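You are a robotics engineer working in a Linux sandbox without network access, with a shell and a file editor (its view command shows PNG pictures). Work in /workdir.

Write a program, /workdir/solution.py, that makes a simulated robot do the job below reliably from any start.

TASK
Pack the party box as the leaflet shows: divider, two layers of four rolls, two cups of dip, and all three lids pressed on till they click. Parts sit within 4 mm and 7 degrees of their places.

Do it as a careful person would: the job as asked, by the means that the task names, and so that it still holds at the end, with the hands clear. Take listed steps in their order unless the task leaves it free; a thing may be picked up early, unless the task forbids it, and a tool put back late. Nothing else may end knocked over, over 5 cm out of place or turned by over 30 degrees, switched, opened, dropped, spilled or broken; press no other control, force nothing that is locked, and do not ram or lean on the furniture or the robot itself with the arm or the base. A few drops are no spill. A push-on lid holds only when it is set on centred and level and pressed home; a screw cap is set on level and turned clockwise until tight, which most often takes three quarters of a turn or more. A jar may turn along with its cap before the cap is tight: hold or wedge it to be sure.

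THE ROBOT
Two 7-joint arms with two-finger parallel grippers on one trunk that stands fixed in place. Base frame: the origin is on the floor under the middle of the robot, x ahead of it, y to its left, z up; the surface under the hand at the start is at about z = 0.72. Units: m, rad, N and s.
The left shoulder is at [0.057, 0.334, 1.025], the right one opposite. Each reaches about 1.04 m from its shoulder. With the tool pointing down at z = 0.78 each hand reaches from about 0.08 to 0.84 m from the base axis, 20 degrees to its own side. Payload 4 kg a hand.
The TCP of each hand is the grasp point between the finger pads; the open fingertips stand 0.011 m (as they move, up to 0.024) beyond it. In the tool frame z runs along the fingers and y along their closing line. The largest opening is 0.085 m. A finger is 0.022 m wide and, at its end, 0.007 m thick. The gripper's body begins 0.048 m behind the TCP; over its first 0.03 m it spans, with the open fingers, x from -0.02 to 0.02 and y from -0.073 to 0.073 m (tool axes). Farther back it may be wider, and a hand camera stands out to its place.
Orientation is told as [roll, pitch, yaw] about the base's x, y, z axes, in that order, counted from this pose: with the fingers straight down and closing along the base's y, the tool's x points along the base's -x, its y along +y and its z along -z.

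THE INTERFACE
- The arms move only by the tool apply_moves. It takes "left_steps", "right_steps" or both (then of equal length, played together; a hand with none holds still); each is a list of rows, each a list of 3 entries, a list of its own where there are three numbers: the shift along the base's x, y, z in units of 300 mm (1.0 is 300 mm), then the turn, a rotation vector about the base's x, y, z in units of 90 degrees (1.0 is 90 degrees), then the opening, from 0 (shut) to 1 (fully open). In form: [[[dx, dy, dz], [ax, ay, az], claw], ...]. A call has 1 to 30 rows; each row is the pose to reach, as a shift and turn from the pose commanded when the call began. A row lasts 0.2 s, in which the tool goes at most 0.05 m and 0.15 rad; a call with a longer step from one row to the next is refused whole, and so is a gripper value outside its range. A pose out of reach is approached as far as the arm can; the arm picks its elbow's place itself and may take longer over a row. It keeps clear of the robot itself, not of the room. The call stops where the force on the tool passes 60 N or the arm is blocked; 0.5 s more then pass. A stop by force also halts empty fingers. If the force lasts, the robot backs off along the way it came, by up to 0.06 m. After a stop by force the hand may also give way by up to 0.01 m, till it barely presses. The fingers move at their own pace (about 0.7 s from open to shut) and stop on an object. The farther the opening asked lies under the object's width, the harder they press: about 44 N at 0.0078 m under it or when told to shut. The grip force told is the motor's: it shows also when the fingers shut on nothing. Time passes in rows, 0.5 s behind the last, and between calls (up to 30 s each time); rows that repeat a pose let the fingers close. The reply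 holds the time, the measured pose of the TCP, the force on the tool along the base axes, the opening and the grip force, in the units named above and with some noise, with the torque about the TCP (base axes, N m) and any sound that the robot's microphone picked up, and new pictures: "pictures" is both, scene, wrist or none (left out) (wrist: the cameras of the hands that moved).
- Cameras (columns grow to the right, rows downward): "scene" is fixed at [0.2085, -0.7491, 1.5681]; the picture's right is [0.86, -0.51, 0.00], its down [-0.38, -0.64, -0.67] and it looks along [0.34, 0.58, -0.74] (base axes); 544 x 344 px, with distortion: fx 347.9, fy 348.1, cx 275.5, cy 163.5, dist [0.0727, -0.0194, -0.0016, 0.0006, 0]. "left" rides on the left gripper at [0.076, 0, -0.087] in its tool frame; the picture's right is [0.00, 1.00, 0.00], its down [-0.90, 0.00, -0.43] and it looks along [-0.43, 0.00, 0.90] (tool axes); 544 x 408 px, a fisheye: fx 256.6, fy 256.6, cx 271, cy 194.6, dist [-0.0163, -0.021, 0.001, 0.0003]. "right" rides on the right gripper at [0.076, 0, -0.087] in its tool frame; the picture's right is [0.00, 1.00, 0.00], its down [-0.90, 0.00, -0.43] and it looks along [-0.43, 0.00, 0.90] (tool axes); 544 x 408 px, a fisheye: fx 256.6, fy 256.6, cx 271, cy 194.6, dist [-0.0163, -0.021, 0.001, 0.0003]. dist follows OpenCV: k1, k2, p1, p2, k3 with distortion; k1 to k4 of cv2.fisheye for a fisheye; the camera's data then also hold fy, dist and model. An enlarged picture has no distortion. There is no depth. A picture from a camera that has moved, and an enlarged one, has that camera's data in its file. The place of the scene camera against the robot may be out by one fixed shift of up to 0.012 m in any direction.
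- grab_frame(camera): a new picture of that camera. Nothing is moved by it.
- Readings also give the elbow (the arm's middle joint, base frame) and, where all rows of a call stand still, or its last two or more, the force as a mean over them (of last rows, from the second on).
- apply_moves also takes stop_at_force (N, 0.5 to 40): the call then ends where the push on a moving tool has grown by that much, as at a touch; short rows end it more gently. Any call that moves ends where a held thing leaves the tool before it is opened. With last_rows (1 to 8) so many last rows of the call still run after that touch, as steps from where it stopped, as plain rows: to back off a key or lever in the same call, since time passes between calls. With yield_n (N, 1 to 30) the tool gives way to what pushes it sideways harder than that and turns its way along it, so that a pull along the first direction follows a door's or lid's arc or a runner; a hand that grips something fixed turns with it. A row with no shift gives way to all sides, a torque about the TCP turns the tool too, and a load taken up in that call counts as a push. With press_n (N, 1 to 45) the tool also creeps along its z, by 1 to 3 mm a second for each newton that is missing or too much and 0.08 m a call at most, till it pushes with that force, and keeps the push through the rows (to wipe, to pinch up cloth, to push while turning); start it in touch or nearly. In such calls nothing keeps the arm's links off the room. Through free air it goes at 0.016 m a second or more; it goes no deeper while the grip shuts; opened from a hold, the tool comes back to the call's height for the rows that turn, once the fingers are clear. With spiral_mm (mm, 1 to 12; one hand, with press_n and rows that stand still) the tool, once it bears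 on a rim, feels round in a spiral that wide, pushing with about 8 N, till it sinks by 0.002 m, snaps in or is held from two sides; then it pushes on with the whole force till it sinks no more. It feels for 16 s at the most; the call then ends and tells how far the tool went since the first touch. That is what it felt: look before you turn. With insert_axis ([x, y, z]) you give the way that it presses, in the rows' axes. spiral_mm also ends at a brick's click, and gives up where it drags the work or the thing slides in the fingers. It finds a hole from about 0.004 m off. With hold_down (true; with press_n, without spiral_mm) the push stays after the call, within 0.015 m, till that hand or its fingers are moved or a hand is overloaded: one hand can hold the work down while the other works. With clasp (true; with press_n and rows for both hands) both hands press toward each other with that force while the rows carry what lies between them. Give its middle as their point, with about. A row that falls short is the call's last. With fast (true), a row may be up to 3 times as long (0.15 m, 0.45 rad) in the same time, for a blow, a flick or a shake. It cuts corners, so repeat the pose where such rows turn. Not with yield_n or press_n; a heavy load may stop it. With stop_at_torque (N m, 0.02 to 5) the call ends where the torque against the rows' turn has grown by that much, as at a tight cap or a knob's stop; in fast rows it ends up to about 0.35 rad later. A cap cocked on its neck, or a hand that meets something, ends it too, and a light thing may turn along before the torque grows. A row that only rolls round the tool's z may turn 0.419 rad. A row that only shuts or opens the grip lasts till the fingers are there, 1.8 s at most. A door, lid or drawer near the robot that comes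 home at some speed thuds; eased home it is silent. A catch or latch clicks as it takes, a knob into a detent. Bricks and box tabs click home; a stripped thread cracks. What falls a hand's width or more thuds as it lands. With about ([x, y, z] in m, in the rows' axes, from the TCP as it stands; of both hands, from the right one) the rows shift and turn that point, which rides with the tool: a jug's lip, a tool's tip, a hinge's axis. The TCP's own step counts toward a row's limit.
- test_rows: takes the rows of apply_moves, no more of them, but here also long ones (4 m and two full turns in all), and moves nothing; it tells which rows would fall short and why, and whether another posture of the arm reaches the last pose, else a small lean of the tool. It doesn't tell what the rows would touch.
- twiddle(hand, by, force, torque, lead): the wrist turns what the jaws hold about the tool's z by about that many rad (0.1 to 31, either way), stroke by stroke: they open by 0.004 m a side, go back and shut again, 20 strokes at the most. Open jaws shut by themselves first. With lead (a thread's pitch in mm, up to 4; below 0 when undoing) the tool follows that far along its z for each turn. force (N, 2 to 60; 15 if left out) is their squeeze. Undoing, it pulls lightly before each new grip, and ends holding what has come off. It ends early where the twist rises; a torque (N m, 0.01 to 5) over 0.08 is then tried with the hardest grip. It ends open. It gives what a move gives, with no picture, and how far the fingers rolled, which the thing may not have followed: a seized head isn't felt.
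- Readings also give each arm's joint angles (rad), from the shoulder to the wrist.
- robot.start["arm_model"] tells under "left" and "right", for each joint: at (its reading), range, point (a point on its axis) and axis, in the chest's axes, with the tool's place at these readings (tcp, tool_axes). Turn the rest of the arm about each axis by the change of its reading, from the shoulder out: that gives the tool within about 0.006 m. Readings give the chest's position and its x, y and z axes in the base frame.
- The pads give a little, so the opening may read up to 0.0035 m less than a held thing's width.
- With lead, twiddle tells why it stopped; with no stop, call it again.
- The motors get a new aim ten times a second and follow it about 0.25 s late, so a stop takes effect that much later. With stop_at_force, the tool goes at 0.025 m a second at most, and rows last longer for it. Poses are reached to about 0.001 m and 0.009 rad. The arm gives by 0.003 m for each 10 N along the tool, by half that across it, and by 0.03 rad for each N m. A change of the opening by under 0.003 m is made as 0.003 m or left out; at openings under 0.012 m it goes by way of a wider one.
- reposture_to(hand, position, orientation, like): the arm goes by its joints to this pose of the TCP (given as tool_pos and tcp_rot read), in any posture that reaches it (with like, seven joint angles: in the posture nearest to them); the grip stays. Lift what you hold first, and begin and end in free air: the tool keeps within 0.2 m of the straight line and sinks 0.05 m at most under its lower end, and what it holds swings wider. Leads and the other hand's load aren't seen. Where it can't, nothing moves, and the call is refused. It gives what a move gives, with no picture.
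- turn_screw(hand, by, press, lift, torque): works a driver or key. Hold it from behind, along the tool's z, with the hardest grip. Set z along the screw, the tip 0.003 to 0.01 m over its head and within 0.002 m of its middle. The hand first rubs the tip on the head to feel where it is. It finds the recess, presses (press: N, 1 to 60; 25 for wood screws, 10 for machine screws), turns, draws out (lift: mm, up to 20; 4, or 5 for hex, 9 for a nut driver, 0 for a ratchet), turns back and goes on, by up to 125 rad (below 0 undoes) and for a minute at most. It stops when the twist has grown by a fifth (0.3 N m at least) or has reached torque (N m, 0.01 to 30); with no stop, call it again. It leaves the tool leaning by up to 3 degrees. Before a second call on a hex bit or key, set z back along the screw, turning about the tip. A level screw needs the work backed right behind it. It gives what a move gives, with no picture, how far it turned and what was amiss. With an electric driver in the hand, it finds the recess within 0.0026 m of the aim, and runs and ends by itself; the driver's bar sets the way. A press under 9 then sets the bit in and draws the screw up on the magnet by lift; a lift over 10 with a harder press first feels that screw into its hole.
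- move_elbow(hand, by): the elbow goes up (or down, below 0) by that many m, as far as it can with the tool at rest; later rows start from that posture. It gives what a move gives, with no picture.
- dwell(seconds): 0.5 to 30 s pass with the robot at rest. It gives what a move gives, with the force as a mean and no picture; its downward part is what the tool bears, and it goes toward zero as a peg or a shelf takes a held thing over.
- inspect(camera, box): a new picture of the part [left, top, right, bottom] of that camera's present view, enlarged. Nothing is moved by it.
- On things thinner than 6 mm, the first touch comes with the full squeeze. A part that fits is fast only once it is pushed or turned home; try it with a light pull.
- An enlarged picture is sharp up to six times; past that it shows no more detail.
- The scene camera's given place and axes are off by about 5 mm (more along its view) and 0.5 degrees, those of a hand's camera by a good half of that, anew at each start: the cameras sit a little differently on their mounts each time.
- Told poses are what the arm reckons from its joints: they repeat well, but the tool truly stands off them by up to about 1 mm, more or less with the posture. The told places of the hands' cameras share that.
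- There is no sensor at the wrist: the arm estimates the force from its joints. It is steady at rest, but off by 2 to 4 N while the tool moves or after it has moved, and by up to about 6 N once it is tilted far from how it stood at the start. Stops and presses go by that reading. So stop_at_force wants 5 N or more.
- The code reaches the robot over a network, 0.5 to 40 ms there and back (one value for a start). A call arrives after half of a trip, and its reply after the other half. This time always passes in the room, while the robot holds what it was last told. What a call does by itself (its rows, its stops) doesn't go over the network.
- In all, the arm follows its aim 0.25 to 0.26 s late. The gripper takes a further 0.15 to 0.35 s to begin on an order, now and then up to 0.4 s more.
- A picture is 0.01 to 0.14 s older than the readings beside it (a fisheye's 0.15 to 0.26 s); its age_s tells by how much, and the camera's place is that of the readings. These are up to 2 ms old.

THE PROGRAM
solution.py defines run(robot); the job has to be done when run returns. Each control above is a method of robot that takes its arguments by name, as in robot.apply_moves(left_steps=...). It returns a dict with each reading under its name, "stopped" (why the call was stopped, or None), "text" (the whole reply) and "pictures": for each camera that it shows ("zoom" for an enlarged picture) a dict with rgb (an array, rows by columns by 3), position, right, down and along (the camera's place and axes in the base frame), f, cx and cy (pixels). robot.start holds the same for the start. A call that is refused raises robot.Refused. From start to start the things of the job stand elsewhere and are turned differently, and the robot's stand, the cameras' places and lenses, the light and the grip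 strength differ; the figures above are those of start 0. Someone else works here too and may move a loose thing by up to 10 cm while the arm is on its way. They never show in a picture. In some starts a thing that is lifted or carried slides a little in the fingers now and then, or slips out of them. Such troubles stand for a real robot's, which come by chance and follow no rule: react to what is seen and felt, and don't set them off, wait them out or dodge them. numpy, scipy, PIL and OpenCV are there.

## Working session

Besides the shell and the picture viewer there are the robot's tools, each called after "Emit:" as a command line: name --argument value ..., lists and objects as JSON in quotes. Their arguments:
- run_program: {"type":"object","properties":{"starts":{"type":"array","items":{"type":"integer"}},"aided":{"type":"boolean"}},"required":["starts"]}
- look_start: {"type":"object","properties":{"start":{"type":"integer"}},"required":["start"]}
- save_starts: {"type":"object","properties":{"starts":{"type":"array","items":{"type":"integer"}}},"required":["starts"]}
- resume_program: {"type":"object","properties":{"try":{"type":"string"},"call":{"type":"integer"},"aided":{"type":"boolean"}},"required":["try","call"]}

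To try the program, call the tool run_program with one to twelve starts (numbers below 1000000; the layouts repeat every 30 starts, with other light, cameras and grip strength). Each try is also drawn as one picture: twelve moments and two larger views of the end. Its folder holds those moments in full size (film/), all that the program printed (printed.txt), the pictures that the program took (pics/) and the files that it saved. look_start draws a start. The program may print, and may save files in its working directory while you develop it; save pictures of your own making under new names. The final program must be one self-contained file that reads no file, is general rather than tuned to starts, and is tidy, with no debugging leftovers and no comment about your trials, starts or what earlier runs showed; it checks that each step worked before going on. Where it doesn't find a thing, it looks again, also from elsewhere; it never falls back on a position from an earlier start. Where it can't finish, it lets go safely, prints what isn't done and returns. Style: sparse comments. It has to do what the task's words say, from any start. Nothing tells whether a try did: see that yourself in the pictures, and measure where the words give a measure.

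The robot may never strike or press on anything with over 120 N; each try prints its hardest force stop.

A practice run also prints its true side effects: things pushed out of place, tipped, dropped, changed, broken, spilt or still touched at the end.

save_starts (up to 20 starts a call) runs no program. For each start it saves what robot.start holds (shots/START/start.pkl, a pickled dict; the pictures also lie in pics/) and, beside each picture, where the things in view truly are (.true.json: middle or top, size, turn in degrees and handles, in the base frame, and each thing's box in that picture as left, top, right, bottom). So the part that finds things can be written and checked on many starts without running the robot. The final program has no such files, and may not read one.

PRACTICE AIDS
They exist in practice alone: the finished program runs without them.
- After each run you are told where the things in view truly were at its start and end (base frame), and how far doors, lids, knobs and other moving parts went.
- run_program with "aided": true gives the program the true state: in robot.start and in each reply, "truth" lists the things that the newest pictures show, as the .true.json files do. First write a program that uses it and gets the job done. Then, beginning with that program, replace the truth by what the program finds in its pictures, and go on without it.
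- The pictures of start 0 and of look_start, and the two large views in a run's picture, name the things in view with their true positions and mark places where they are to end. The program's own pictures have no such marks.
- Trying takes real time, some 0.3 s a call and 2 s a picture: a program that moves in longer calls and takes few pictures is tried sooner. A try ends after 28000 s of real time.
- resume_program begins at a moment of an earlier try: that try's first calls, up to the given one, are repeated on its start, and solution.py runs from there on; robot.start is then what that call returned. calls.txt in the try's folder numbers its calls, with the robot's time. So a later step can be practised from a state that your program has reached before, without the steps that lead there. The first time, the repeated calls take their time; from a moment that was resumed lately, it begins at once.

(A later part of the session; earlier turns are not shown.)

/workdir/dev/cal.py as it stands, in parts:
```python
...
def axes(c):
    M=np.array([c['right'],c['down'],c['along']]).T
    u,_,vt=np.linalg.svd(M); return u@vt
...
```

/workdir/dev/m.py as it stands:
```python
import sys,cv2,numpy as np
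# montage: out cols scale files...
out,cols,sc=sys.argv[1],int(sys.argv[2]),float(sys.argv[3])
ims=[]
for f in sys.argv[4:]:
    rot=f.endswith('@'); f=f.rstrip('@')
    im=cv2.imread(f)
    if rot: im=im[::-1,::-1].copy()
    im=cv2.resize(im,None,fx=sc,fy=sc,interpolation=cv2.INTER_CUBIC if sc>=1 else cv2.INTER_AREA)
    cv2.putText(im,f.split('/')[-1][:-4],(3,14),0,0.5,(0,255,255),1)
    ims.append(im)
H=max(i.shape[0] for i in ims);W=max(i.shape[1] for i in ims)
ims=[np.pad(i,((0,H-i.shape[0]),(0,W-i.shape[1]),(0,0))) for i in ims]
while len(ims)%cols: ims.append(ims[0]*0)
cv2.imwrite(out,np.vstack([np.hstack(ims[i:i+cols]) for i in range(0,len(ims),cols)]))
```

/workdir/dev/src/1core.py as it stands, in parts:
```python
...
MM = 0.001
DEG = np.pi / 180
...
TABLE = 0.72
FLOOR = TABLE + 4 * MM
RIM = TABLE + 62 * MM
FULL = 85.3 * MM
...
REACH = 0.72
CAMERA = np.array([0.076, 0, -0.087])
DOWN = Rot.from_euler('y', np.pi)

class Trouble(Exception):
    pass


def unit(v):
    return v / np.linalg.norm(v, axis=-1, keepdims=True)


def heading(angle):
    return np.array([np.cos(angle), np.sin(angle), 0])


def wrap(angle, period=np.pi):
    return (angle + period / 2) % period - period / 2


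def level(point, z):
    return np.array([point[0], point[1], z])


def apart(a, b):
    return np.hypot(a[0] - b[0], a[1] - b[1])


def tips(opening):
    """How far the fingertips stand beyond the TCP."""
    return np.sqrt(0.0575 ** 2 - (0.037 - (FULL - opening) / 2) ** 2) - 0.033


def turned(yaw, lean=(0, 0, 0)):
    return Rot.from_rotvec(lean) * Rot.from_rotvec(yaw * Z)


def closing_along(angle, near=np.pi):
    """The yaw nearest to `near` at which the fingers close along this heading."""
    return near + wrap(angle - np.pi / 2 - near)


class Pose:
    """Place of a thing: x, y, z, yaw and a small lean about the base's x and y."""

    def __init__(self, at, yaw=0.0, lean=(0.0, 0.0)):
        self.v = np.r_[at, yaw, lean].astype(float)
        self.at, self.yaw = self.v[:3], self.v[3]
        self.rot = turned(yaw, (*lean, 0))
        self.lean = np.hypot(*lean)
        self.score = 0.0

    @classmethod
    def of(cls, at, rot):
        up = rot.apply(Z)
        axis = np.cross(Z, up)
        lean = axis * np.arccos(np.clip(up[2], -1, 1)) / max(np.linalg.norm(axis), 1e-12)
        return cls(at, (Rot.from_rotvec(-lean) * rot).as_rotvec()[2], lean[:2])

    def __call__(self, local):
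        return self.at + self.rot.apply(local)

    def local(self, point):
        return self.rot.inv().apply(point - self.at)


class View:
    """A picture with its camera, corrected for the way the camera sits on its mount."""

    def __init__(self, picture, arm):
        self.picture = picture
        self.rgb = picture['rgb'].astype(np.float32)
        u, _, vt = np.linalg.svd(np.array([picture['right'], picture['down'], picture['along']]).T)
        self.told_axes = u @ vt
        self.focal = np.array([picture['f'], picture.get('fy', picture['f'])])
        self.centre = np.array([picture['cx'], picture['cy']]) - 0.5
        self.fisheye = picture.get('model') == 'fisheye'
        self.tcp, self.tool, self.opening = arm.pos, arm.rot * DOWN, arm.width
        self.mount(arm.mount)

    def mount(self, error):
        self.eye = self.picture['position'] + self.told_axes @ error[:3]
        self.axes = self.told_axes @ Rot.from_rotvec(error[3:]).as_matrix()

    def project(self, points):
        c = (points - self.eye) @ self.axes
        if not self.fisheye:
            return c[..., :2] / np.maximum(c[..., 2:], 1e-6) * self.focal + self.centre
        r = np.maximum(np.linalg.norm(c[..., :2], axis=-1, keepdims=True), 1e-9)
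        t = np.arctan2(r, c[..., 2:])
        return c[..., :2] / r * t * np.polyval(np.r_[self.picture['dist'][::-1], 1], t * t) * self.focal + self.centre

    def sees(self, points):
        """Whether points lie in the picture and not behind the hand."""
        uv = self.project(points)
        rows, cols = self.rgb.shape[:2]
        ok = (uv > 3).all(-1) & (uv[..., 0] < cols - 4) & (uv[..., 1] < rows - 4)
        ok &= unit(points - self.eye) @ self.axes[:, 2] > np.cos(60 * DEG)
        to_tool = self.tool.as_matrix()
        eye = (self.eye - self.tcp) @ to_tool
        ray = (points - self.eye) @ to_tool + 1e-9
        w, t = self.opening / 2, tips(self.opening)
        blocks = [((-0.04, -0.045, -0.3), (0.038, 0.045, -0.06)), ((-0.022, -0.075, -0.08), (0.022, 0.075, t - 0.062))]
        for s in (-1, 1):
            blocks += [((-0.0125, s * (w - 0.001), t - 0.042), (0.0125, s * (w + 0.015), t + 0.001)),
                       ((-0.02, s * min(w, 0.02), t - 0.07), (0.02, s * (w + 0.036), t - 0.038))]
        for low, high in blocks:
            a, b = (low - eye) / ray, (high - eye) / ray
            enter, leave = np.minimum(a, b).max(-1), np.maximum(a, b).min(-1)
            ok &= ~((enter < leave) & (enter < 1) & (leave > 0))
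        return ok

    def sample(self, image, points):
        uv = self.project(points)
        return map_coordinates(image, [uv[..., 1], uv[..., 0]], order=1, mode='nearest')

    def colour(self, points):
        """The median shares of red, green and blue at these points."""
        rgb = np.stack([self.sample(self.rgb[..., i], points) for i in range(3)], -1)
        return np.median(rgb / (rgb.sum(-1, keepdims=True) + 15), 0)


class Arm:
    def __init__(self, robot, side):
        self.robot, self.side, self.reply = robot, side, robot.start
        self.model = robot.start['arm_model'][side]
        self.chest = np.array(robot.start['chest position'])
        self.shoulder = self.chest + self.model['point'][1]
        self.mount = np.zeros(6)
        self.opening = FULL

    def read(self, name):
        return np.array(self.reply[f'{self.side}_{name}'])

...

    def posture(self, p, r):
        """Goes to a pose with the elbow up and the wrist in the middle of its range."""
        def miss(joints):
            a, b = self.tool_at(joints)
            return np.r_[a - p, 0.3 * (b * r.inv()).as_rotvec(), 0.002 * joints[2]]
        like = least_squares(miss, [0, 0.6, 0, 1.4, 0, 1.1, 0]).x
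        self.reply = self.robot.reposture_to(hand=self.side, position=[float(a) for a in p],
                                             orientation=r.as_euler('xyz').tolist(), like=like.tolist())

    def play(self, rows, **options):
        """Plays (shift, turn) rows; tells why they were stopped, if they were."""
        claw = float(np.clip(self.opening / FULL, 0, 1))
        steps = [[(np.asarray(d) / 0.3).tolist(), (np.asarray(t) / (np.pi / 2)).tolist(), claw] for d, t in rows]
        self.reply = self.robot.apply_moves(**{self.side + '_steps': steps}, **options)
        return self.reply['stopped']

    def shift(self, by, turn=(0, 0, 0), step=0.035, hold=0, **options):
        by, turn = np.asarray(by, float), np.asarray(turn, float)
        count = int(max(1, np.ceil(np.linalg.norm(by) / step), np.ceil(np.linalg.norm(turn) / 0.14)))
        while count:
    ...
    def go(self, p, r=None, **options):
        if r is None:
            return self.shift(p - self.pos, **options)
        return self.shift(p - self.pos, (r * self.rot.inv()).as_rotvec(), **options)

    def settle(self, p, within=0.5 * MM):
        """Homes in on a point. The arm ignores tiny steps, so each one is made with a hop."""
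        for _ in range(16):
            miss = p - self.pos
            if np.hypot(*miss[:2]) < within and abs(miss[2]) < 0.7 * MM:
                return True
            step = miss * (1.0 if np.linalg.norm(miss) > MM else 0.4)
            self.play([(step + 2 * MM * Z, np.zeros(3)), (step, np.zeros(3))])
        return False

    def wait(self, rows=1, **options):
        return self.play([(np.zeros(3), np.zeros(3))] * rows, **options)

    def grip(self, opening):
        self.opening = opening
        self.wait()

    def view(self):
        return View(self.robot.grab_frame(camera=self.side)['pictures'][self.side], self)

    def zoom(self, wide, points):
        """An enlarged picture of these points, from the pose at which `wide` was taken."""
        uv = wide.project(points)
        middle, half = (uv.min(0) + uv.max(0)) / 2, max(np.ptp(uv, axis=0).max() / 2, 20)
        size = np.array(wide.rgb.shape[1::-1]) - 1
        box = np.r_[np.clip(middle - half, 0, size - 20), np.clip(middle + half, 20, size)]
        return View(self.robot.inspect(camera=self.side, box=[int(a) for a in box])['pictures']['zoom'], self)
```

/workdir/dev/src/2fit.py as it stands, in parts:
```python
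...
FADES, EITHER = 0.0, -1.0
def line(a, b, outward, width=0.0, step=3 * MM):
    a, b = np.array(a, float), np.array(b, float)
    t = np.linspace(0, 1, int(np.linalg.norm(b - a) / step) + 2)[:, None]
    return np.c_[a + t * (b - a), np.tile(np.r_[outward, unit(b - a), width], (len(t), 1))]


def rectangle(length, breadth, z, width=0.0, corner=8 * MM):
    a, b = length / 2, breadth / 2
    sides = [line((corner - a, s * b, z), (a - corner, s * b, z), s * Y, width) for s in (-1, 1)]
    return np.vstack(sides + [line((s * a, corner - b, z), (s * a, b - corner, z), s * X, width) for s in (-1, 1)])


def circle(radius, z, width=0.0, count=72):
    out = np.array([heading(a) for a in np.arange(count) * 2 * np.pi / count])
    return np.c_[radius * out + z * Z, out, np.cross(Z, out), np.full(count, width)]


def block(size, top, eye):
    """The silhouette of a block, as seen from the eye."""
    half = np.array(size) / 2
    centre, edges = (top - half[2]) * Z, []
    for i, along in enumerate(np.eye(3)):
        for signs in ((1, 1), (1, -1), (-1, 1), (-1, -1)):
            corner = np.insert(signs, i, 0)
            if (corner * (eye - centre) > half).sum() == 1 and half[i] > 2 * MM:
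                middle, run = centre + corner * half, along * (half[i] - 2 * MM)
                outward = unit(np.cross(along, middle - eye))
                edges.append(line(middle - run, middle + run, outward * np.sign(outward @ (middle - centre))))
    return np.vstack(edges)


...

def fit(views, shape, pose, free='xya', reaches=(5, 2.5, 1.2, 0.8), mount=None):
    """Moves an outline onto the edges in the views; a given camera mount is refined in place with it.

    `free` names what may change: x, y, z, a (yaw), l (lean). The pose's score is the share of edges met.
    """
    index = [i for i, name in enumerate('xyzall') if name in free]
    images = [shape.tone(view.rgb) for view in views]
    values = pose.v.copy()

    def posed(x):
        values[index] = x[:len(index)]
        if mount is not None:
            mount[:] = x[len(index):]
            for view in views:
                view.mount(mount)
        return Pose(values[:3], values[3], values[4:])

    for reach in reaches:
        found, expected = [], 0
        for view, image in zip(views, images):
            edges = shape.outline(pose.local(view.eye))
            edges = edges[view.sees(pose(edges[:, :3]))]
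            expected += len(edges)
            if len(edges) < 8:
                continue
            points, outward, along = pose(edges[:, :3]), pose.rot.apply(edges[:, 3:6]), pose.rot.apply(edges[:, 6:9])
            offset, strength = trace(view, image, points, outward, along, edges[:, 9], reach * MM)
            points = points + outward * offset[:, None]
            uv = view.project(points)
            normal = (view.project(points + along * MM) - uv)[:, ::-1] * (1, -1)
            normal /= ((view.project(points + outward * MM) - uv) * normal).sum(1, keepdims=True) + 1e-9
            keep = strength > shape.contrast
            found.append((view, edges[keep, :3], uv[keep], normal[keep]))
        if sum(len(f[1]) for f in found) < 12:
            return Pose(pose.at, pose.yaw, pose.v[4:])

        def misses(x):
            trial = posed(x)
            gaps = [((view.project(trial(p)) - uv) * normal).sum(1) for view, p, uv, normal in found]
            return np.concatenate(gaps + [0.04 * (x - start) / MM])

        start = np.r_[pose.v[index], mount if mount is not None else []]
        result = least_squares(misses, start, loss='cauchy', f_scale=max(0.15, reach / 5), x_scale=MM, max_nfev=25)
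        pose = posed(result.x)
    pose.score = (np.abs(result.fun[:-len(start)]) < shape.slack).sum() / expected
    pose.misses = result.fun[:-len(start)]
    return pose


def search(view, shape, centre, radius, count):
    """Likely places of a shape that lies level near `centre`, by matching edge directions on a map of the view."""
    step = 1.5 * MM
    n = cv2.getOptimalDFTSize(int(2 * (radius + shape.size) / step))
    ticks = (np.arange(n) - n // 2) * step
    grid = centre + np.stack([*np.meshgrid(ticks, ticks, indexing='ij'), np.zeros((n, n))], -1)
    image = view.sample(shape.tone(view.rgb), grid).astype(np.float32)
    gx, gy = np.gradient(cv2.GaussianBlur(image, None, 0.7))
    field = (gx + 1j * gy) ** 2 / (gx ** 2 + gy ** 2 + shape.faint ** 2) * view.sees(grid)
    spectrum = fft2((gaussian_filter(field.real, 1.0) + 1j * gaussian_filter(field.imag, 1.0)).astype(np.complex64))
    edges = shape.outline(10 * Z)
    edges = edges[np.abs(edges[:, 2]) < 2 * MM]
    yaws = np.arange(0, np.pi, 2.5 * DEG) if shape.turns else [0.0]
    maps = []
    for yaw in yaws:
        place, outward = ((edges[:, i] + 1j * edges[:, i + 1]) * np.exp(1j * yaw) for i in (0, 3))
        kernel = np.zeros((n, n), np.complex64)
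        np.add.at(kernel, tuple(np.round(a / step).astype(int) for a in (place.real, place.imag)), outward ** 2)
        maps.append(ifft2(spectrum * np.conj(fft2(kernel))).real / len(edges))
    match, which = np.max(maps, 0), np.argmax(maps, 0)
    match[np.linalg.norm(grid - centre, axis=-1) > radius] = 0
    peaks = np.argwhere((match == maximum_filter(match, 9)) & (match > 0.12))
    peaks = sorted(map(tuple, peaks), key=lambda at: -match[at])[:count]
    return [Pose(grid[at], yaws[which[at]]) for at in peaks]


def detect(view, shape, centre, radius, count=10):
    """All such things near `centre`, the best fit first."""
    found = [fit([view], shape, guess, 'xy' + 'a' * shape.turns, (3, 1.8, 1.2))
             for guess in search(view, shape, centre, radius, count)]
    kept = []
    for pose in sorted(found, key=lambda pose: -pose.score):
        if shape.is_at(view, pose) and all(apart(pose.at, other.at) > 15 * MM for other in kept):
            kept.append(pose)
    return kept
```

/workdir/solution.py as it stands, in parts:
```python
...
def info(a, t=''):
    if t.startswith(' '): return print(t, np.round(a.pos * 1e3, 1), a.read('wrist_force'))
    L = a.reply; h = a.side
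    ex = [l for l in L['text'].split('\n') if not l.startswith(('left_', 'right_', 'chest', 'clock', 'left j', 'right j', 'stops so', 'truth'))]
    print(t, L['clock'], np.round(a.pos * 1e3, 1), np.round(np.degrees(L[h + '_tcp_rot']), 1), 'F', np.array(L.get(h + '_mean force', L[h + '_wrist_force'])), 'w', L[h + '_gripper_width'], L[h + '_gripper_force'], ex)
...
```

View /workdir/pics/m.png

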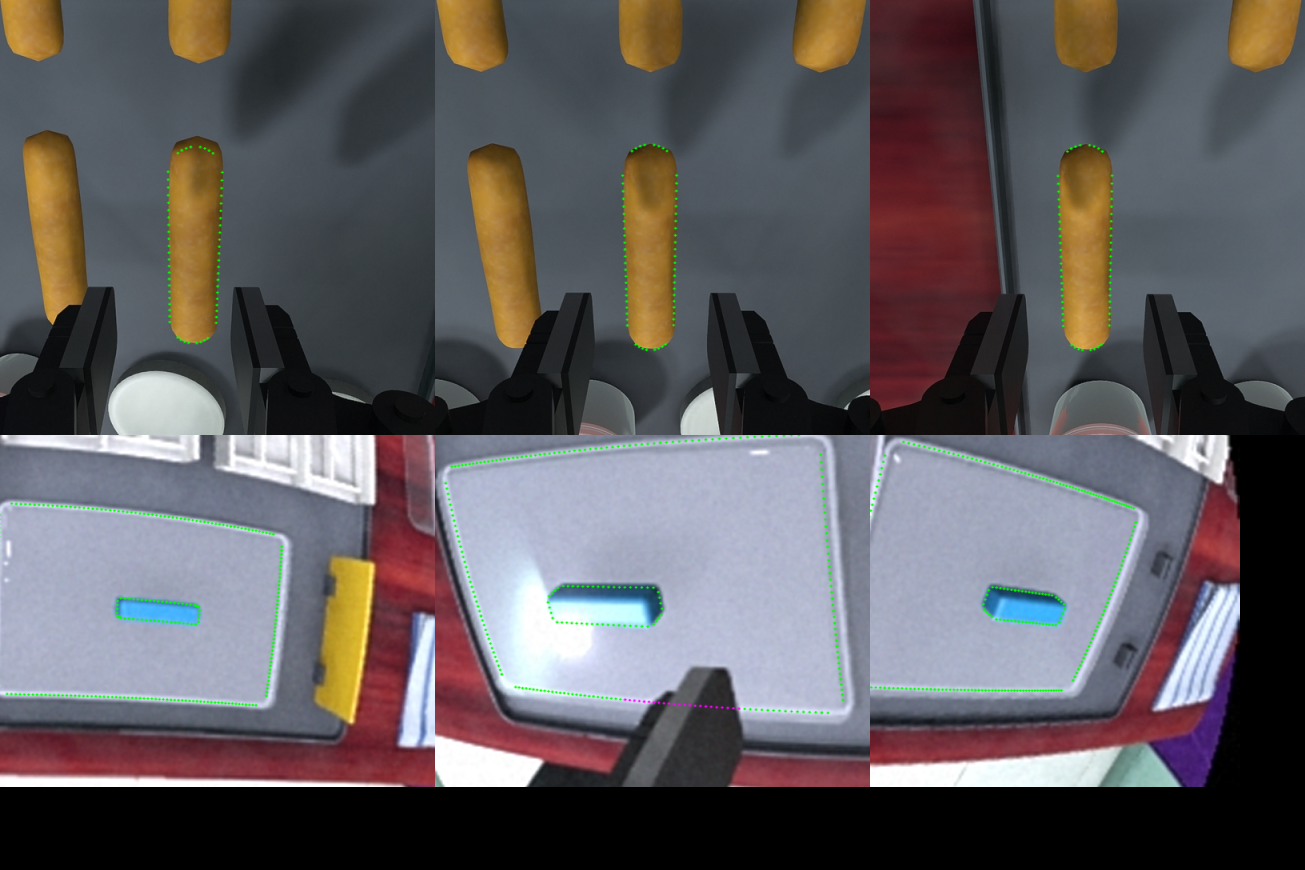

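```bash
cd /workdir; mkdir -p dev/old; cp -r dev/src dev/old/src_v0; python - <<'E'
c=open('dev/src/1core.py').read()
c=c.replace('''class Trouble(Exception):
    pass
''','''class Trouble(Exception):
    """The job cannot go on."""


class Slip(Exception):
    """The part is no longer in the hand."""
''')
c=c.replace('''def closing_along(angle, near=np.pi):
    """The yaw nearest to `near` at which the fingers close along this heading."""
    return near + wrap(angle - np.pi / 2 - near)
''','''def handy(yaw):
    """This yaw or its opposite, whichever keeps the hand's camera off the robot's side."""
    return 160 * DEG + wrap(yaw - 160 * DEG)
''')
a=c.index("class Pose:"); b=c.index("class View:")
c=c[:a]+'''class Pose:
    """Place of a thing: position, yaw, and a lean about the base's x and y."""

    def __init__(self, at, yaw=0.0, lean=(0.0, 0.0, 0.0), score=0.0):
        self.at, self.yaw, self.lean, self.score = np.array(at, float), yaw, np.array(lean, float), score
        self.rot = turned(yaw, lean)
        self.tilt = np.linalg.norm(lean)

    @classmethod
    def of(cls, at, rot):
        up = rot.apply(Z)
        axis = np.cross(Z, up)
        lean = axis * np.arccos(np.clip(up[2], -1, 1)) / max(np.linalg.norm(axis), 1e-12)
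        return cls(at, (Rot.from_rotvec(-lean) * rot).as_rotvec()[2], lean)

    def __call__(self, local):
        return self.at + self.rot.apply(local)

    def local(self, point):
        return self.rot.inv().apply(point - self.at)

    def moved(self, by):
        return Pose(self.at + by, self.yaw, self.lean)


'''+c[b:]
c=c.replace('''        self.tcp, self.tool, self.opening = arm.pos, arm.rot * DOWN, arm.width
        self.mount(arm.mount)
''','''        self.hand, self.opening = Pose.of(arm.pos, arm.rot), arm.width
        self.load = arm.load and (arm.carried(), arm.load.bulk)
        self.mount(arm.mount)
''')
a=c.index("    def sees(self"); b=c.index("    def sample(")
c=c[:a]+'''    def hides(self, frame, blocks, points):
        eye, ray = frame.local(self.eye), (points - self.eye) @ frame.rot.as_matrix() + 1e-9
        hidden = False
        for low, high in blocks:
            a, b = (low - eye) / ray, (high - eye) / ray
            enter, leave = np.minimum(a, b).max(-1), np.maximum(a, b).min(-1)
            hidden = hidden | (enter < leave) & (0 < leave) & (leave < 0.97)
        return hidden

    def sees(self, points):
        """Whether points lie in the picture and not behind the hand or its load."""
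        uv = self.project(points)
        rows, cols = self.rgb.shape[:2]
        ok = (uv > 3).all(-1) & (uv[..., 0] < cols - 4) & (uv[..., 1] < rows - 4)
        ok &= unit(points - self.eye) @ self.axes[:, 2] > np.cos(60 * DEG)
        w, t = self.opening / 2, -tips(self.opening)
        blocks = [((-0.038, -0.045, 0.06), (0.04, 0.045, 0.3)), ((-0.022, -0.075, t + 0.062), (0.022, 0.075, 0.08))]
        for s in (-1, 1):
            blocks += [((-0.0125, s * (w - 0.001), t - 0.001), (0.0125, s * (w + 0.015), t + 0.042)),
                       ((-0.02, s * min(w, 0.02), t + 0.038), (0.02, s * (w + 0.036), t + 0.07))]
        ok &= ~self.hides(self.hand, blocks, points)
        if self.load:
            pose, (x, y, depth) = self.load
            ok &= ~self.hides(pose, [((-x, -y, -depth), (x, y, 0))], points)
        return ok

'''+c[b:]
c=c.replace('''        self.opening = FULL

''','''        self.opening = FULL
        self.load = self.grasp = self.source = None

''')
c=c.replace('''    def posture(self''','''    def pitch(self, targets):
        """The least turn about the closing line with which the hand reaches all these poses."""
        def excess(angle):
            return max(max(self.stretch(t.at, t.rot * Rot.from_rotvec(angle * Y)) for t in targets) - REACH, 0)
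        return min(np.arange(-24, 25, 2) * DEG, key=lambda angle: 100 * excess(angle) + abs(angle))

    def posture(self''')
c=c.replace('''        self.reply = self.robot.apply_moves(**{self.side + '_steps': steps}, **options)
        return self.reply['stopped']
''','''        self.reply = self.robot.apply_moves(**{self.side + '_steps': steps}, **options)
        stopped = self.reply['stopped']
        if stopped and self.load and 'left the tool' in stopped:
            raise Slip
        return stopped
''')
a=c.index("    def settle(self"); b=c.index("    def wait(")
c=c[:a]+'''    def travel(self, p, r, hold=0):
        """Moves in free air: up first, or down last."""
        height = max(self.pos[2], self.clear())
        route = [(level(self.pos, height), self.rot)] if height > self.pos[2] + 3 * MM else []
        if p[2] < self.clear() - 3 * MM:
            route.append((level(p, self.clear()), r))
        for point, rot in route:
            self.free(point, rot)
        self.free(p, r, hold)

    def free(self, p, r, hold=0):
        stopped = self.go(p, r, hold=hold)
        if stopped:
            raise Trouble(f'the {self.side} arm was stopped: {stopped}')

    def clear(self):
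        """The height of the TCP at which the hand and its load pass over everything."""
        below = self.pos[2] - self.carried().at[2] + self.load.height if self.load else 0
        return RIM + max(50 * MM, below + 14 * MM)

    def settle(self, p, r, within=0.5 * MM, pivot=(0, 0, 0)):
        """Homes in on a pose, judged at a pivot of the hand. Tiny steps are ignored by the arm unless it hops."""
        for _ in range(20):
            miss = p + r.apply(pivot) - self.pos - self.rot.apply(pivot)
            twist = (r * self.rot.inv()).as_rotvec()
            leaning = np.hypot(*twist[:2]) > 0.6 * DEG
            if np.hypot(*miss[:2]) < within and abs(miss[2]) < 0.7 * MM and abs(twist[2]) < within * 10 and not leaning:
                return
            step = miss * (1.0 if np.linalg.norm(miss) > MM else 0.4)
            turn = twist * (0.7 * leaning, 0.7 * leaning, 0.7)
            back = 0.8 * DEG * Z * (abs(twist[2]) >= within * 10)
            self.play([(step + 2 * MM * Z, turn - back), (step, turn)])

'''+c[b:]
c=c.replace('''    def view(self):''','''    def hold(self, pose):
        self.grasp = self.rot.inv().apply(pose.at - self.pos), self.rot.inv() * pose.rot

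    def carried(self):
        return Pose.of(self.pos + self.rot.apply(self.grasp[0]), self.rot * self.grasp[1])

    def hand_for(self, goal):
        """The pose of the hand at which its load is at the goal."""
        r = goal.rot * self.grasp[1].inv()
        return goal.at - r.apply(self.grasp[0]), r

    def let_go(self, opening):
        self.load = None
        self.grip(opening)

    def park(self):
        self.travel(level(self.pos, max(self.pos[2], RIM + 0.15)), self.rot)
        self.travel(*PARKS[self.side])

    def look(self, point, height, yaw=np.pi, ahead=0.03, side=0.0, tilt=0.0):
        """A picture from above a point, leaning as far as the reach demands."""
        axis = np.cross(Z, unit(level(self.shoulder - point, 0)))
        for lean in np.arange(0, 46, 3) * DEG:
            r = Rot.from_rotvec(axis * lean) * turned(yaw, -tilt * Y)
            p = point + (r * DOWN).apply(np.array([ahead, side, -height]) - CAMERA)
            p[2] = max(p[2], self.clear() - 10 * MM + 0.05 * lean)
            if self.stretch(p, r) < REACH:
                break
        self.travel(p, r, hold=4)
        return self.view()

    def view(self):''')
c=c.replace("class Arm:\n","PARKS = {side: (np.array([0.48, y, 1.28]), turned(np.pi, -40 * DEG * Y)) for side, y in (('left', 0.36), ('right', -0.5))}\n\n\nclass Arm:\n")
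open('dev/src/1core.py','w').write(c)

s=open('dev/src/2fit.py').read()
s=s.replace("int(np.linalg.norm(b - a) / step) + 2)","max(int(np.linalg.norm(b - a) / step) + 2, 5))")
s=s.replace(""".sum() == 1 and half[i] > 2 * MM:
                middle, run = centre + corner * half, along * (half[i] - 2 * MM)""",""".sum() == 1:
                middle, run = centre + corner * half, along * max(half[i] - 2 * MM, 0.2 * MM)""")
s=s.replace("def block(size, top, eye):","def block(size, eye):").replace("centre, edges = (top - half[2]) * Z, []","centre, edges = -half[2] * Z, []")
a=s.index("def fit("); b=s.index("    for reach in reaches:")
s=s[:a]+'''def fit(views, shape, pose, free='xya', reaches=(4, 2, 1.2, 0.8), mount=None):
    """Moves an outline onto the edges in the views; a given camera mount is refined in place with it.

    `free` names what may change, in the thing's own axes: x, y, z, a (yaw), r (roll), p (pitch).
    The pose's score is the share of its visible edges that were met.
    """
    index = [i for i, name in enumerate('xyzrpa') if name in free]
    images = [shape.tone(view.rgb) for view in views]

    def posed(x):
        change = np.zeros(6)
        change[index] = x[:len(index)]
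        shift, turn = turned(pose.yaw).apply(change.reshape(2, 3))
        if mount is not None:
            mount[:] = x[len(index):]
            for view in views:
                view.mount(mount)
        return Pose(pose.at + shift, pose.yaw + turn[2], pose.lean + level(turn, 0))

'''+s[b:]
s=s.replace("return Pose(pose.at, pose.yaw, pose.v[4:])","return pose.moved(0)").replace("np.r_[pose.v[index], mount","np.r_[np.zeros(len(index)), mount")
s=s.replace("fit([view], shape, guess, 'xy' + 'a' * shape.turns, (3, 1.8, 1.2))","fit([view], shape, guess, shape.free, (4, 2, 1.2))")
s=s.replace("if shape.turns else [0.0]","if 'a' in shape.free else [0.0]")
open('dev/src/2fit.py','w').write(s)
E
cat > dev/src/3shapes.py <<'E'


def paleness(rgb):
    return rgb[..., 1:].mean(-1)


def yellowness(rgb):
    return 300 * (rgb[..., 1] - rgb[..., 2]) / (rgb.sum(-1) + 40)


def blueness(rgb):
    return 200 * (rgb[..., 2] - rgb[..., 0]) / (rgb.sum(-1) + 40)


class Shape:
    """A kind of thing. Its origin is the middle of its top, and the fingers close along its y."""
    tone = staticmethod(paleness)
    contrast, faint, slack, sure = 2.0, 4.0, 0.5, 0.6
    free, loose = 'xya', 'xyzarp'

    @classmethod
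    def is_at(cls, view, pose):
        points = pose(cls.outline(pose.local(view.eye))[:, :3])
        return pose.score > cls.sure and view.sees(points).mean() > 0.3 and cls.tinted(view, pose)

    @staticmethod
    def tinted(view, pose):
        return True


class Box(Shape):
    """Its x points to the rolls' end."""
    name, height, size = 'box', 58 * MM, 0.125
    slot, ribs = -35 * MM, -14 * MM

    @staticmethod
    def outline(eye):
        return rectangle(203.2 * MM, 123.2 * MM, 0, 2 * MM)

    @classmethod
    def ribbed(cls, view, pose):
        """How much the ribs of the divider's slot stand out where this pose would have them."""
        points = pose([(cls.slot + u * MM, s * v * MM, cls.ribs) for s in (-1, 1) for v in (55.5, 57, 58.5)
                       for u in (-7, -3, 0, 3, 7)])
        tones = view.sample(paleness(view.rgb), points).reshape(-1, 5)
        lines = np.minimum(tones[:, 1] - tones[:, 0], tones[:, 3] - tones[:, 4])
        return np.clip(lines, -15, 15) @ view.sees(points).reshape(-1, 5).all(1)


class Divider(Shape):
    name, height, size, bulk = 'divider', 54 * MM, 0.065, (0.059, 0.002, 0.054)
    tone, contrast, faint, loose = staticmethod(yellowness), 4.0, 10.0, 'xyar'
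    depth, width, openings = 12 * MM, 3 * MM, (30, 10, 0)

    @staticmethod
    def outline(eye):
        return block((118 * MM, 3 * MM, 54 * MM), eye)


class Liner(Shape):
    name, height, size, bulk = 'liner', 26 * MM, 0.09, (0.057, 0.0635, 0.026)
    contrast = 0.8
    depth, width, openings = 10 * MM, 3 * MM, (25, 10, 0)

    @staticmethod
    def outline(eye):
        walls = [((-54, y, 0), (54, y, 0), Y) for y in (-62, 0, 62)]
        ribs = [((-42, y, -14), (42, y, -14), Y) for y in (-31, 31)]
        bars = [((x, s * 6, -14), (x, s * 54, -14), X) for x in (-47.5, 47.5) for s in (-1, 1)]
        return np.vstack([line(np.array(a) * MM, np.array(b) * MM, out, 3 * MM) for a, b, out in walls + ribs + bars])


class Roll(Shape):
    """Its origin is its middle."""
    name, height, size, bulk, radius = 'roll', 10 * MM, 0.05, (0.042, 0.011, 0.01), 9.7 * MM
    tone, contrast, faint, slack, sure, loose = staticmethod(yellowness), 3.0, 8.0, 1.0, 0.75, 'xyzap'
    depth, width, openings = 4.5 * MM, 19 * MM, (34, 26, 22, 18.7)

    @classmethod
    def outline(cls, eye):
        toward, edges = unit(eye * (0, 1, 1)), []
        near, across = min(cls.radius / np.hypot(eye[1], eye[2]), 1), np.cross(X, toward)
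        for s in (-1, 1):
            out = near * toward + s * np.sqrt(1 - near ** 2) * across
            edges.append(line(out * cls.radius - 30 * MM * X, out * cls.radius + 30 * MM * X, out, step=4 * MM))
            ray = unit(eye - s * 33 * MM * X)
            end = unit(s * X - s * ray[0] * ray)
            for angle in np.linspace(-45, 45, 10) * DEG:
                out = end * np.cos(angle) + across * np.sin(angle)
                edges.append(np.r_[s * 33 * MM * X + out * cls.radius, out, np.cross(ray, out), FADES][None])
        return np.vstack(edges)


class Cup(Shape):
    name, height, size, bulk, radius = 'cup', 36 * MM, 0.03, (0.023, 0.023, 0.036), 25.7 * MM
    slack, free, loose = 0.4, 'xy', 'xyzrp'
    depth, width, openings = 4 * MM, 50 * MM, (64, 54, 46)

    @classmethod
    def outline(cls, eye):
        return circle(cls.radius, 0)

    @staticmethod
    def tinted(view, pose):
        dip, rim = (view.colour(pose(circle(r * MM, z * MM)[:, :3]))[0] for r, z in ((12, -5), (24.7, 0)))
        return dip > 0.42 and dip > rim + 0.06


class CupLid(Shape):
    name, height, size, bulk, radius = 'cup lid', 9 * MM, 0.03, (0.026, 0.026, 0.009), 28.2 * MM
    contrast, slack, free, loose = 0.7, 0.35, 'xy', 'xyzrp'
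    depth, width, openings = 4.5 * MM, 56 * MM, (64, 59, 53.5)

    @classmethod
    def outline(cls, eye):
        skirt = circle(cls.radius, -cls.height, EITHER)
        shown = ((eye - skirt[:, :3]) * skirt[:, 3:6]).sum(1) > 0
        return np.vstack([circle(cls.radius, 0, EITHER), skirt[shown]])

    @staticmethod
    def tinted(view, pose):
        return np.ptp(view.colour(pose(circle(12 * MM, 0)[:, :3]))) < 0.12


class BoxLid(Shape):
    """Known by its handle."""
    name, height, size, bulk = 'box lid', 26 * MM, 0.03, (0.027, 0.006, 0.012)
    tone, contrast, faint, slack, sure, loose = staticmethod(blueness), 3.0, 8.0, 0.8, 0.5, 'xya'
    depth, width, openings = 8 * MM, 12 * MM, (36, 18, 0)

    @staticmethod
    def outline(eye):
        return block((54 * MM, 12 * MM, 12 * MM), eye)
E
cat > dev/src/4job.py <<'E'


LINER_AT = 35 * MM
FLUTES = (-46.5 * MM, -15.5 * MM, 15.5 * MM, 46.5 * MM)
CUPS_AT = (-68.5 * MM, 30 * MM)
SEATED = 4.2 * MM


def around(point, radius):
    return point + radius * np.array([X, -X, Y, -Y])


def resting(shape, at, yaw=0.0):
    return Pose(level(at, FLOOR + shape.height), yaw)


class Packer:
    def __init__(self, robot):
        self.arms = Arm(robot, 'right'), Arm(robot, 'left')
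        self.arm = self.arms[0]
        self.box = None
        self.overview, self.sightings = [], {}

    # Finding things

    def use(self, arm):
        if arm is not self.arm:
            self.arm.park()
            self.arm = arm

    def spot(self, u, v, z, turn=0.0):
        """A place in the box, with a yaw that suits the hand."""
        return Pose(level(self.box([u, v, 0]), z), handy(self.box.yaw + turn))

    def is_loose(self, shape, pose):
        return shape is Box or (np.abs(self.box.local(pose.at)[:2]) > (0.11, 0.07)).any()

    def survey(self, points):
        self.sightings = {}
        self.overview = [(self.arm.look(level(p, TABLE), 0.44, ahead=0.09, tilt=15 * DEG), p) for p in points]

    def sighted(self, shape):
        if shape not in self.sightings:
            self.sightings[shape] = kept = []
            for view, point in self.overview:
                for pose in detect(view, shape, resting(shape, point).at, 0.3, 16):
                    if self.is_loose(shape, pose) and all(apart(pose.at, other.at) > 20 * MM for other in kept):
                        kept.append(pose)
            log('sighted', shape.name, len(kept), kept)
        return self.sightings[shape]

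    def examine(self, shape, guess):
        """Looks closely at a thing and follows it if it was moved. Gives its pose and the picture."""
        height = 0.19
        for _ in range(5):
            view = self.arm.look(guess.at, height, handy(guess.yaw + np.pi / 2) if shape is Box else np.pi)
            pose = fit([view], shape, guess, shape.free, (6, 3, 1.5, 1))
            if not shape.is_at(view, pose) or pose.score < 0.85:
                found = [p for p in detect(view, shape, guess.at, 0.17) if self.is_loose(shape, p)]
                found = [p for p in found if p.score > found[0].score - 0.25]
                log('search', shape.name, height, pose, found)
                pose = min(found, key=lambda p: apart(p.at, guess.at), default=None)
            if pose is None:
                if height > 0.2:
                    break
                height = 0.34
                continue
            pose = Pose(pose.at, guess.yaw + wrap(pose.yaw - guess.yaw), score=pose.score)
            if height < 0.2 and apart(pose.at, guess.at) < 30 * MM:
                return pose, view
            guess, height = pose, 0.19
        return None, None

    def find(self, shape, choose=lambda sightings: sightings[0]):
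        centre = self.box.at if self.box else np.array([0.47, -0.2, TABLE])
        sweeps = ([(0, 0)] if shape is Box else [(0, -0.28), (0, 0.3)], [(0.1, -0.4), (0.1, 0), (0.1, 0.4)],
                  [(-0.12, 0.4), (-0.12, 0), (-0.12, -0.4)], None)
        for sweep in sweeps:
            while self.sighted(shape):
                guess = choose(self.sighted(shape))
                self.sighted(shape).remove(guess)
                pose, view = self.examine(shape, guess)
                if pose:
                    return pose, view
            if sweep:
                self.survey([centre + (x, y, 0) for x, y in sweep])
        raise Trouble(f'no {shape.name} to be found')

    def see_box(self):
        pose, view = self.examine(Box, self.box) if self.box else (None, None)
        if pose is None:
            pose, view = self.find(Box)
        if self.box:
            pose = Pose(pose.at, self.box.yaw + wrap(pose.yaw - self.box.yaw))
            log('box', pose, apart(pose.at, self.box.at) / MM) if apart(pose.at, self.box.at) > 3 * MM else None
        self.box = pose
        return view

    def calibrate(self, arm):
        """Finds how the camera sits on the hand, from the box seen in several ways."""
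        self.use(arm)
        for _ in range(3):
            views = [self.see_box()]
            for yaw, height, side in ((110, 0.22, 0), (180, 0.3, 0.08), (250, 0.22, 0), (180, 0.16, -0.05)):
                views.append(arm.look(self.box.at, height, yaw * DEG, side=side))
            box = fit(views, Box, self.box, 'xya', (7, 5, 3, 1.5, 0.8), arm.mount)
            scores = [fit([view], Box, box, 'z', (1,)).score for view in views]
            log('mount', arm.side, np.round(arm.mount[:3] / MM, 1), np.round(arm.mount[3:] / DEG, 2), box, np.round(scores, 2))
            if min(scores) > 0.6:
                ways = [Pose(box.at, box.yaw + turn) for turn in (0, np.pi)]
                log('ribs', [[round(Box.ribbed(view, way)) for view in views] for way in ways])
                self.box = max(ways, key=lambda way: sum(Box.ribbed(view, way) for view in views))
                return
            arm.mount[:] = 0
        raise Trouble('the box cannot be seen clearly')

    def prepare(self):
        right, left = self.arms
        left.posture(*PARKS['left'])
        right.posture(np.array([0.42, -0.25, 1.06]), turned(np.pi))
        self.calibrate(right)
        self.calibrate(left)
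        self.use(right)
        self.overview, self.sightings = [], {}

    # Handling things

    def roomy_yaw(self, shape, pose, view):
        """The way to take a round thing for which the fingers come down on the plainest ground."""
        spots = np.array([(x * MM, s * (shape.radius + y * MM), -shape.depth)
                          for s in (-1, 1) for x in range(-12, 13, 3) for y in range(4, 19, 2)])

        def cost(yaw):
            way = Pose(pose.at, yaw)
            tones = np.log(view.sample(view.rgb.sum(-1), way(spots)) + 30).reshape(2, -1)
            return np.ptp(tones, axis=1).sum() + 10 * abs(self.arm.pitch([way])) + 0.1 * abs(yaw - np.pi)
        return min(np.arange(90, 271, 15) * DEG, key=cost)

    def take(self, shape, goal):
        """Picks up a part with the arm that best reaches both it and its goal."""
        def choose(sightings):
            def effort(choice):
                arm, pose = choice
                stretch = max(arm.stretch(p.at + 0.03 * Z, p.rot) for p in (pose, goal))
                return max(stretch, REACH - 0.02) + 0.005 * (arm is not self.arm) + 0.01 * apart(pose.at, goal.at)
            arm, pose = min(((arm, pose) for arm in self.arms for pose in sightings), key=effort)
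            self.use(arm)
            return pose

        pose, view = self.find(shape, choose)
        arm = self.arm
        pose = Pose(pose.at, handy(pose.yaw) if 'a' in shape.free else self.roomy_yaw(shape, pose, view))
        self.pick(shape, pose, arm.pitch([pose.moved(0.03 * Z), goal.moved(0.04 * Z)]))

    def pick(self, shape, pose, pitch):
        arm = self.arm
        arm.source, arm.opening = pose, shape.openings[0] * MM

        def hand():
            r = pose.rot * Rot.from_rotvec(pitch * Y)
            return pose.at - shape.depth * Z + r.apply(Z) * tips(shape.width), r

        p, r = hand()
        arm.travel(p + (shape.depth + 25 * MM) * Z, r, hold=3)
        view = arm.view()
        near = fit([view], shape, pose, shape.free, (3, 1.5, 1))
        log('near', shape.name, near, np.round((near.at - pose.at) / MM, 1), 'pitch', round(pitch / DEG))
        if not shape.is_at(view, near) or apart(near.at, pose.at) > 3 * MM:
            raise Slip
        arm.source = pose = near
        p, r = hand()
        arm.go(p + (shape.depth + 10 * MM) * Z, r)
        if arm.go(p, r, step=0.005, stop_at_force=9):
            log('touched on the way down', (arm.pos - p) / MM)
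            if arm.pos[2] > p[2] + 2 * MM:
                raise Slip
        arm.settle(p, r, 0.8 * MM)
        for opening in shape.openings[1:]:
            arm.grip(opening * MM)
        log('grip', arm.width, arm.squeeze)
        if abs(arm.width - shape.width) > max(2 * MM, 0.04 * shape.width):
            raise Slip
        arm.load = shape
        arm.hold(pose)
        arm.go(level(arm.pos, arm.clear()), step=0.02)

    def regard(self, view, zoom=False):
        """Measures how the load sits in the hand."""
        arm, shape = self.arm, self.arm.load
        expected = arm.carried()
        pose = fit([view], shape, expected, shape.loose, (3, 2, 1.2, 0.8))
        if pose.score < 0.75:
            starts = [Pose(expected([x, 0, z]), expected.yaw, expected.lean + expected.rot.apply(Y) * pitch)
                      for x in (-6 * MM, 0, 6 * MM) for z in (0, -4 * MM) for pitch in (-8 * DEG, 0, 8 * DEG)]
            poses = [fit([view], shape, start, shape.loose, (4, 2, 1.2, 0.8)) for start in starts]
            pose = max([pose] + poses, key=lambda p: p.score - 10 * np.linalg.norm(p.at - expected.at))
        if pose.score < 0.45:
            log('not in hand', pose)
            raise Slip
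        if zoom:
            close = arm.zoom(view, around(pose.at - shape.height / 2 * Z, shape.size + 6 * MM))
            pose = fit([close], shape, pose, shape.loose, (1, 0.6, 0.4))
        log('held', shape.name, np.round(expected.local(pose.at) / MM, 1), np.round((expected.rot.inv() * pose.rot).as_rotvec() / DEG, 1), round(pose.score, 2))
        arm.hold(pose)

    def bring(self, aim, gap=5 * MM):
        """Carries the load over its place, a gap above the rim, and makes sure that the box is still there."""
        arm = self.arm
        for _ in range(4):
            self.regard(self.see_box())
            goal = aim()
            above = goal.moved((RIM + gap + arm.load.height - goal.at[2]) * Z)
            arm.travel(*arm.hand_for(above), hold=3)
            view = arm.view()
            if self.still_there(view):
                return view
        raise Trouble('the box does not stay in its place')

    def still_there(self, view):
        box = fit([view], Box, self.box, 'xya', (2.5, 1.2, 0.8))
        log('  box', np.round(self.box.local(box.at)[:2] / MM, 2), round((box.yaw - self.box.yaw) / DEG, 2), round(box.score, 2))
        if box.score < 0.45 or apart(box.at, self.box.at) > 2.5 * MM:
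            return False
        self.box = box
        return True

    def home_in(self, goal, within):
        arm = self.arm
        p, r = arm.hand_for(goal)
        arm.settle(p, r, within, r.inv().apply(goal.at - arm.load.height * Z - p))

    def lower(self, goal, force=8):
        """Lowers the load until it stands on something. Tells whether that is at its goal."""
        arm = self.arm
        arm.shift((goal.at[2] - 1.5 * MM - arm.carried().at[2]) * Z, step=0.004, stop_at_force=force)
        log('lowered', round((arm.carried().at[2] - goal.at[2]) / MM, 1), arm.read('wrist_force'), arm.reply['stopped'])
        return arm.carried().at[2] < goal.at[2] + 2.5 * MM

    def rise(self):
        self.arm.go(level(self.arm.pos, self.arm.clear()), step=0.02)

    def attempt(self, shape, aim, place):
        """Takes a part and places it, again if it was moved away or slipped."""
        for _ in range(6):
            try:
                self.take(shape, aim())
                return place(aim)
            except Slip:
                arm = self.arm
                log('SLIP', shape.name, arm.pos, arm.reply['stopped'])
                last = arm.carried() if arm.load else arm.source
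                arm.let_go(max(arm.opening, shape.openings[1] * MM))
                self.rise()
                self.sightings[shape] = [resting(shape, last.at, last.yaw)]
        raise Trouble(f'the {shape.name} could not be held')

    def check(self, shape, aim, free):
        """How far a placed part is from its place, in the axes of that place."""
        view = self.see_box()
        goal = aim()
        pose = fit([view], shape, goal, free, (5, 3, 1.5, 1))
        log('CHECK', shape.name, np.round(self.box.local(pose.at) / MM, 1), np.round((goal.rot.inv() * pose.rot).as_rotvec() / DEG, 1), round(pose.score, 2))
        return pose

    # The leaflet's steps

    def insert(self, aim):
        """Puts the divider or a liner in."""
        arm, shape = self.arm, self.arm.load
        for miss in (0, 0, 0.5, -0.5, 1, -1):
            self.regard(self.bring(aim))
            goal = aim()
            self.home_in(goal.moved((RIM + 3 * MM + shape.height - goal.at[2]) * Z), 0.5 * MM)
            if shape is Divider:
                entry = (RIM + Box.ribs + 2.5 * MM + shape.height - goal.at[2]) * Z
                if not self.lower(goal.moved(entry + 1.5 * MM * Z)):
                    self.rise()
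                    continue
                arm.wait(2)
                view = arm.view()
                self.still_there(view)
                self.regard(view, zoom=True)
                goal = aim().moved(self.box.rot.apply(X) * miss * MM)
                self.home_in(goal.moved(entry), 0.2 * MM)
            if self.lower(goal):
                arm.let_go(15 * MM)
                self.rise()
                self.check(shape, aim, 'xya' if shape is Divider else 'xyzarp')
                return
            self.rise()
        raise Trouble(f'the {shape.name} does not go in')

    def divider(self):
        self.attempt(Divider, lambda: self.spot(Box.slot, 0, FLOOR + Divider.height, np.pi / 2), self.insert)

    def liner(self, layer):
        self.attempt(Liner, lambda: self.spot(LINER_AT, 0, FLOOR + layer * Liner.height, np.pi / 2), self.insert)

    def roll(self, layer, flute):
        top = FLOOR + layer * Liner.height

        def aim():
            return self.spot(LINER_AT + flute, 0, top - 14 * MM, np.pi / 2)

        def lay(aim):
            arm = self.arm
            self.bring(aim)
            room = (26 if layer == 1 else 21) * MM
            u = np.clip(LINER_AT + flute, Box.slot + 1.5 * MM + room, 100.5 * MM - room)
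            p, r = arm.hand_for(self.spot(u, 0, top, np.pi / 2))
            corner = min(r.apply([s * 11 * MM, 0, -tips(Roll.width)])[2] for s in (-1, 1))
            p[2] = top + (1 + layer * 0.7) * MM - corner
            arm.settle(level(p, arm.pos[2]), r)
            stopped = arm.go(p, r, step=0.005, stop_at_force=7)
            log('release', np.round((arm.pos - p) / MM, 1), stopped, arm.width, arm.squeeze)
            arm.let_go(24 * MM)
            self.rise()
            self.check(Roll, aim, 'xyza')

        self.attempt(Roll, aim, lay)

    def cup(self, side, first):
        def aim():
            return self.spot(CUPS_AT[0], side * CUPS_AT[1], FLOOR + Cup.height)

        def tipped():
            lean = self.box.rot.apply(X) * side * CUP_LEAN[first] * DEG
            base = aim().at + (CUP_DROP[first] * MM + Cup.radius * np.sin(CUP_LEAN[first] * DEG) - Cup.height) * Z
            return Pose(base + turned(0, lean).apply(Z) * Cup.height, aim().yaw, lean)

        def stand(aim):
            arm = self.arm
            self.regard(self.bring(aim, 8 * MM))
            p, r = arm.hand_for(tipped())
            up = tipped().rot.apply(Z)
            start = p + up * (arm.pos[2] + 5 * MM - p[2]) / up[2]
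            arm.go(start, r)
            arm.settle(start, r)
            stopped = arm.go(p, r, step=0.005, stop_at_force=8)
            log('release', np.round((arm.pos - p) / MM, 1), stopped, arm.read('wrist_force'))
            arm.let_go(54 * MM)
            arm.wait(3)
            arm.go(start, r, step=0.02)
            self.check(Cup, aim, 'xy')

        self.attempt(Cup, aim, stand)

    def see_cup(self, side):
        """The cup on this side, measured from straight above."""
        arm = self.arm
        guess = self.spot(CUPS_AT[0], side * CUPS_AT[1], FLOOR + Cup.height, np.pi / 2)
        view = arm.look(guess.at, 0.15, guess.yaw, ahead=0.0)
        self.still_there(view)
        cup = fit([view], Cup, guess, 'xy', (6, 3, 1.5))
        cup = fit([arm.zoom(view, around(cup.at, 0.036))], Cup, cup, 'xy', (1.2, 0.6, 0.4))
        log('cup', np.round(self.box.local(cup.at) / MM, 2), round(cup.score, 2))
        return cup

    def see_lid(self, cup):
        arm = self.arm
        view = arm.look(cup.at, 0.15, cup.yaw, ahead=0.0)
        close = arm.zoom(view, around(cup.at, 0.042))
        starts = [cup.moved(SEATED * Z)]
        starts += [Pose(cup.at + heading(a) * 3 * MM + 6 * MM * Z, cup.yaw, np.cross(Z, heading(a)) * 10 * DEG)
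                   for a in np.arange(8) * np.pi / 4]
        lids = [fit([close], CupLid, start, 'xyzrp', (4, 2.5, 1.2, 0.6)) for start in starts]
        lid = max(lids, key=lambda lid: np.exp(-(lid.misses / 0.1) ** 2).mean())
        log('lid', np.round((lid.at - cup.at) / MM, 2), np.round(lid.lean[:2] / DEG, 1), round(lid.score, 2))
        return lid

    def nudge(self, point, way):
        """Slides a thing by a light touch of the fingertips on its top."""
        arm = self.arm
        arm.opening = 0.0
        p, r = point + tips(0) * Z, turned(handy(np.arctan2(way[1], way[0]) + np.pi / 2))
        arm.travel(p + 25 * MM * Z, r)
        arm.go(p + 4 * MM * Z, r, step=0.01)
        arm.settle(p + 4 * MM * Z, r, 0.7 * MM)
        stopped = arm.shift(-8 * MM * Z, step=0.0006, stop_at_force=6)
        log('  touch', round((arm.pos[2] - p[2]) / MM, 1), bool(stopped), arm.read('wrist_force'))
        arm.shift(way, step=0.0008)
        log('  slid', arm.read('wrist_force'))
        self.rise()

    def push(self, limit=50):
        """Presses down until it clicks."""
        arm = self.arm
        for _ in range(16):
            arm.shift(-2 * MM * Z, step=0.001, hold=1)
            log('  push', round(arm.pos[2] / MM, 1), arm.read('wrist_force'), {k: v for k, v in arm.reply.items() if 'sound' in k or 'hear' in k}, [l for l in arm.reply['text'].split('\n') if 'click' in l])
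            if 'click' in arm.reply['text']:
                return True
            if arm.read('wrist_force')[2] > limit:
                break
        return False

    def cup_lid(self, side):
        def aim():
            return self.spot(CUPS_AT[0], side * CUPS_AT[1], FLOOR + Cup.height + SEATED, np.pi / 2)

        def drop(aim):
            arm = self.arm
            self.regard(self.see_box())
            cup = self.see_cup(side)
            goal = Pose(level(cup.at, RIM + 1.5 * MM + CupLid.depth), cup.yaw)
            arm.travel(*arm.hand_for(goal.moved(3 * MM * Z)), hold=3)
            view = arm.view()
            self.still_there(view)
            self.regard(view, zoom=True)
            self.home_in(goal, 0.2 * MM)
            log('drop', np.round((arm.carried().at - cup.at) / MM, 2), np.round(arm.carried().lean / DEG, 1))
            arm.let_go(60 * MM)
            self.rise()
            return cup

        cup = self.attempt(CupLid, aim, drop)
        arm = self.arm
        for _ in range(8):
            lid = self.see_lid(cup)
            if lid.tilt < 2.5 * DEG:
                break
            low = unit(level(lid.rot.apply(Z), 0))
            self.nudge(lid.at + 11.5 * MM * low - 3 * MM * lid.tilt * Z, -low * (apart(lid.at, cup.at) + MM))
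        arm.opening = 0.0
        arm.travel(lid.at + (tips(0) + 2 * MM) * Z, turned(cup.yaw))
        self.push()
        self.rise()
        self.see_lid(cup)

    def box_lid(self):
        def aim():
            return self.spot(0, 0, RIM + 17 * MM)

        def close(aim):
            arm = self.arm
            self.regard(self.bring(aim, 25 * MM), zoom=True)
            goal = aim()
            arm.go(*arm.hand_for(goal.moved(12 * MM * Z)))
            self.home_in(goal.moved(12 * MM * Z), 0.3 * MM)
            arm.wait(2); arm.view()
            self.lower(goal.moved(-3 * MM * Z))
            arm.wait(2); arm.view()
            self.push()
            arm.let_go(30 * MM)
            self.rise()
            self.check(BoxLid, aim, 'xyza')

        self.attempt(BoxLid, aim, close)

    def steps(self):
        yield 'finding the box', self.prepare, ()
        yield 'divider', self.divider, ()
        for layer in (1, 2):
            yield f'liner {layer}', self.liner, (layer,)
            for i, flute in enumerate(FLUTES):
                yield f'roll {i + 1} of layer {layer}', self.roll, (layer, flute)
        for i, side in enumerate((-1, 1)):
            yield f'cup {i + 1}', self.cup, (side, i == 0)
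        for i, side in enumerate((-1, 1)):
            yield f'cup lid {i + 1}', self.cup_lid, (side,)
        yield 'box lid', self.box_lid, ()


CUP_LEAN, CUP_DROP = {True: 15, False: 15}, {True: 1, False: 9.5}


def run(robot):
    packer = Packer(robot)
    steps = list(packer.steps())
    for i, (name, step, arguments) in enumerate(steps):
        if skip(name): continue  #dev
        log('==', name, packer.arm.reply['clock'])
        try:
            step(*arguments)
        except (Trouble, robot.Refused) as trouble:
            print(f'Stopped: {trouble}. Not done:', ', '.join(step[0] for step in steps[i:]))
            break
    packer.arm.park()
E
cat > dev/dbg.py <<'E'


import pickle, sys
np.set_printoptions(suppress=True, linewidth=200)
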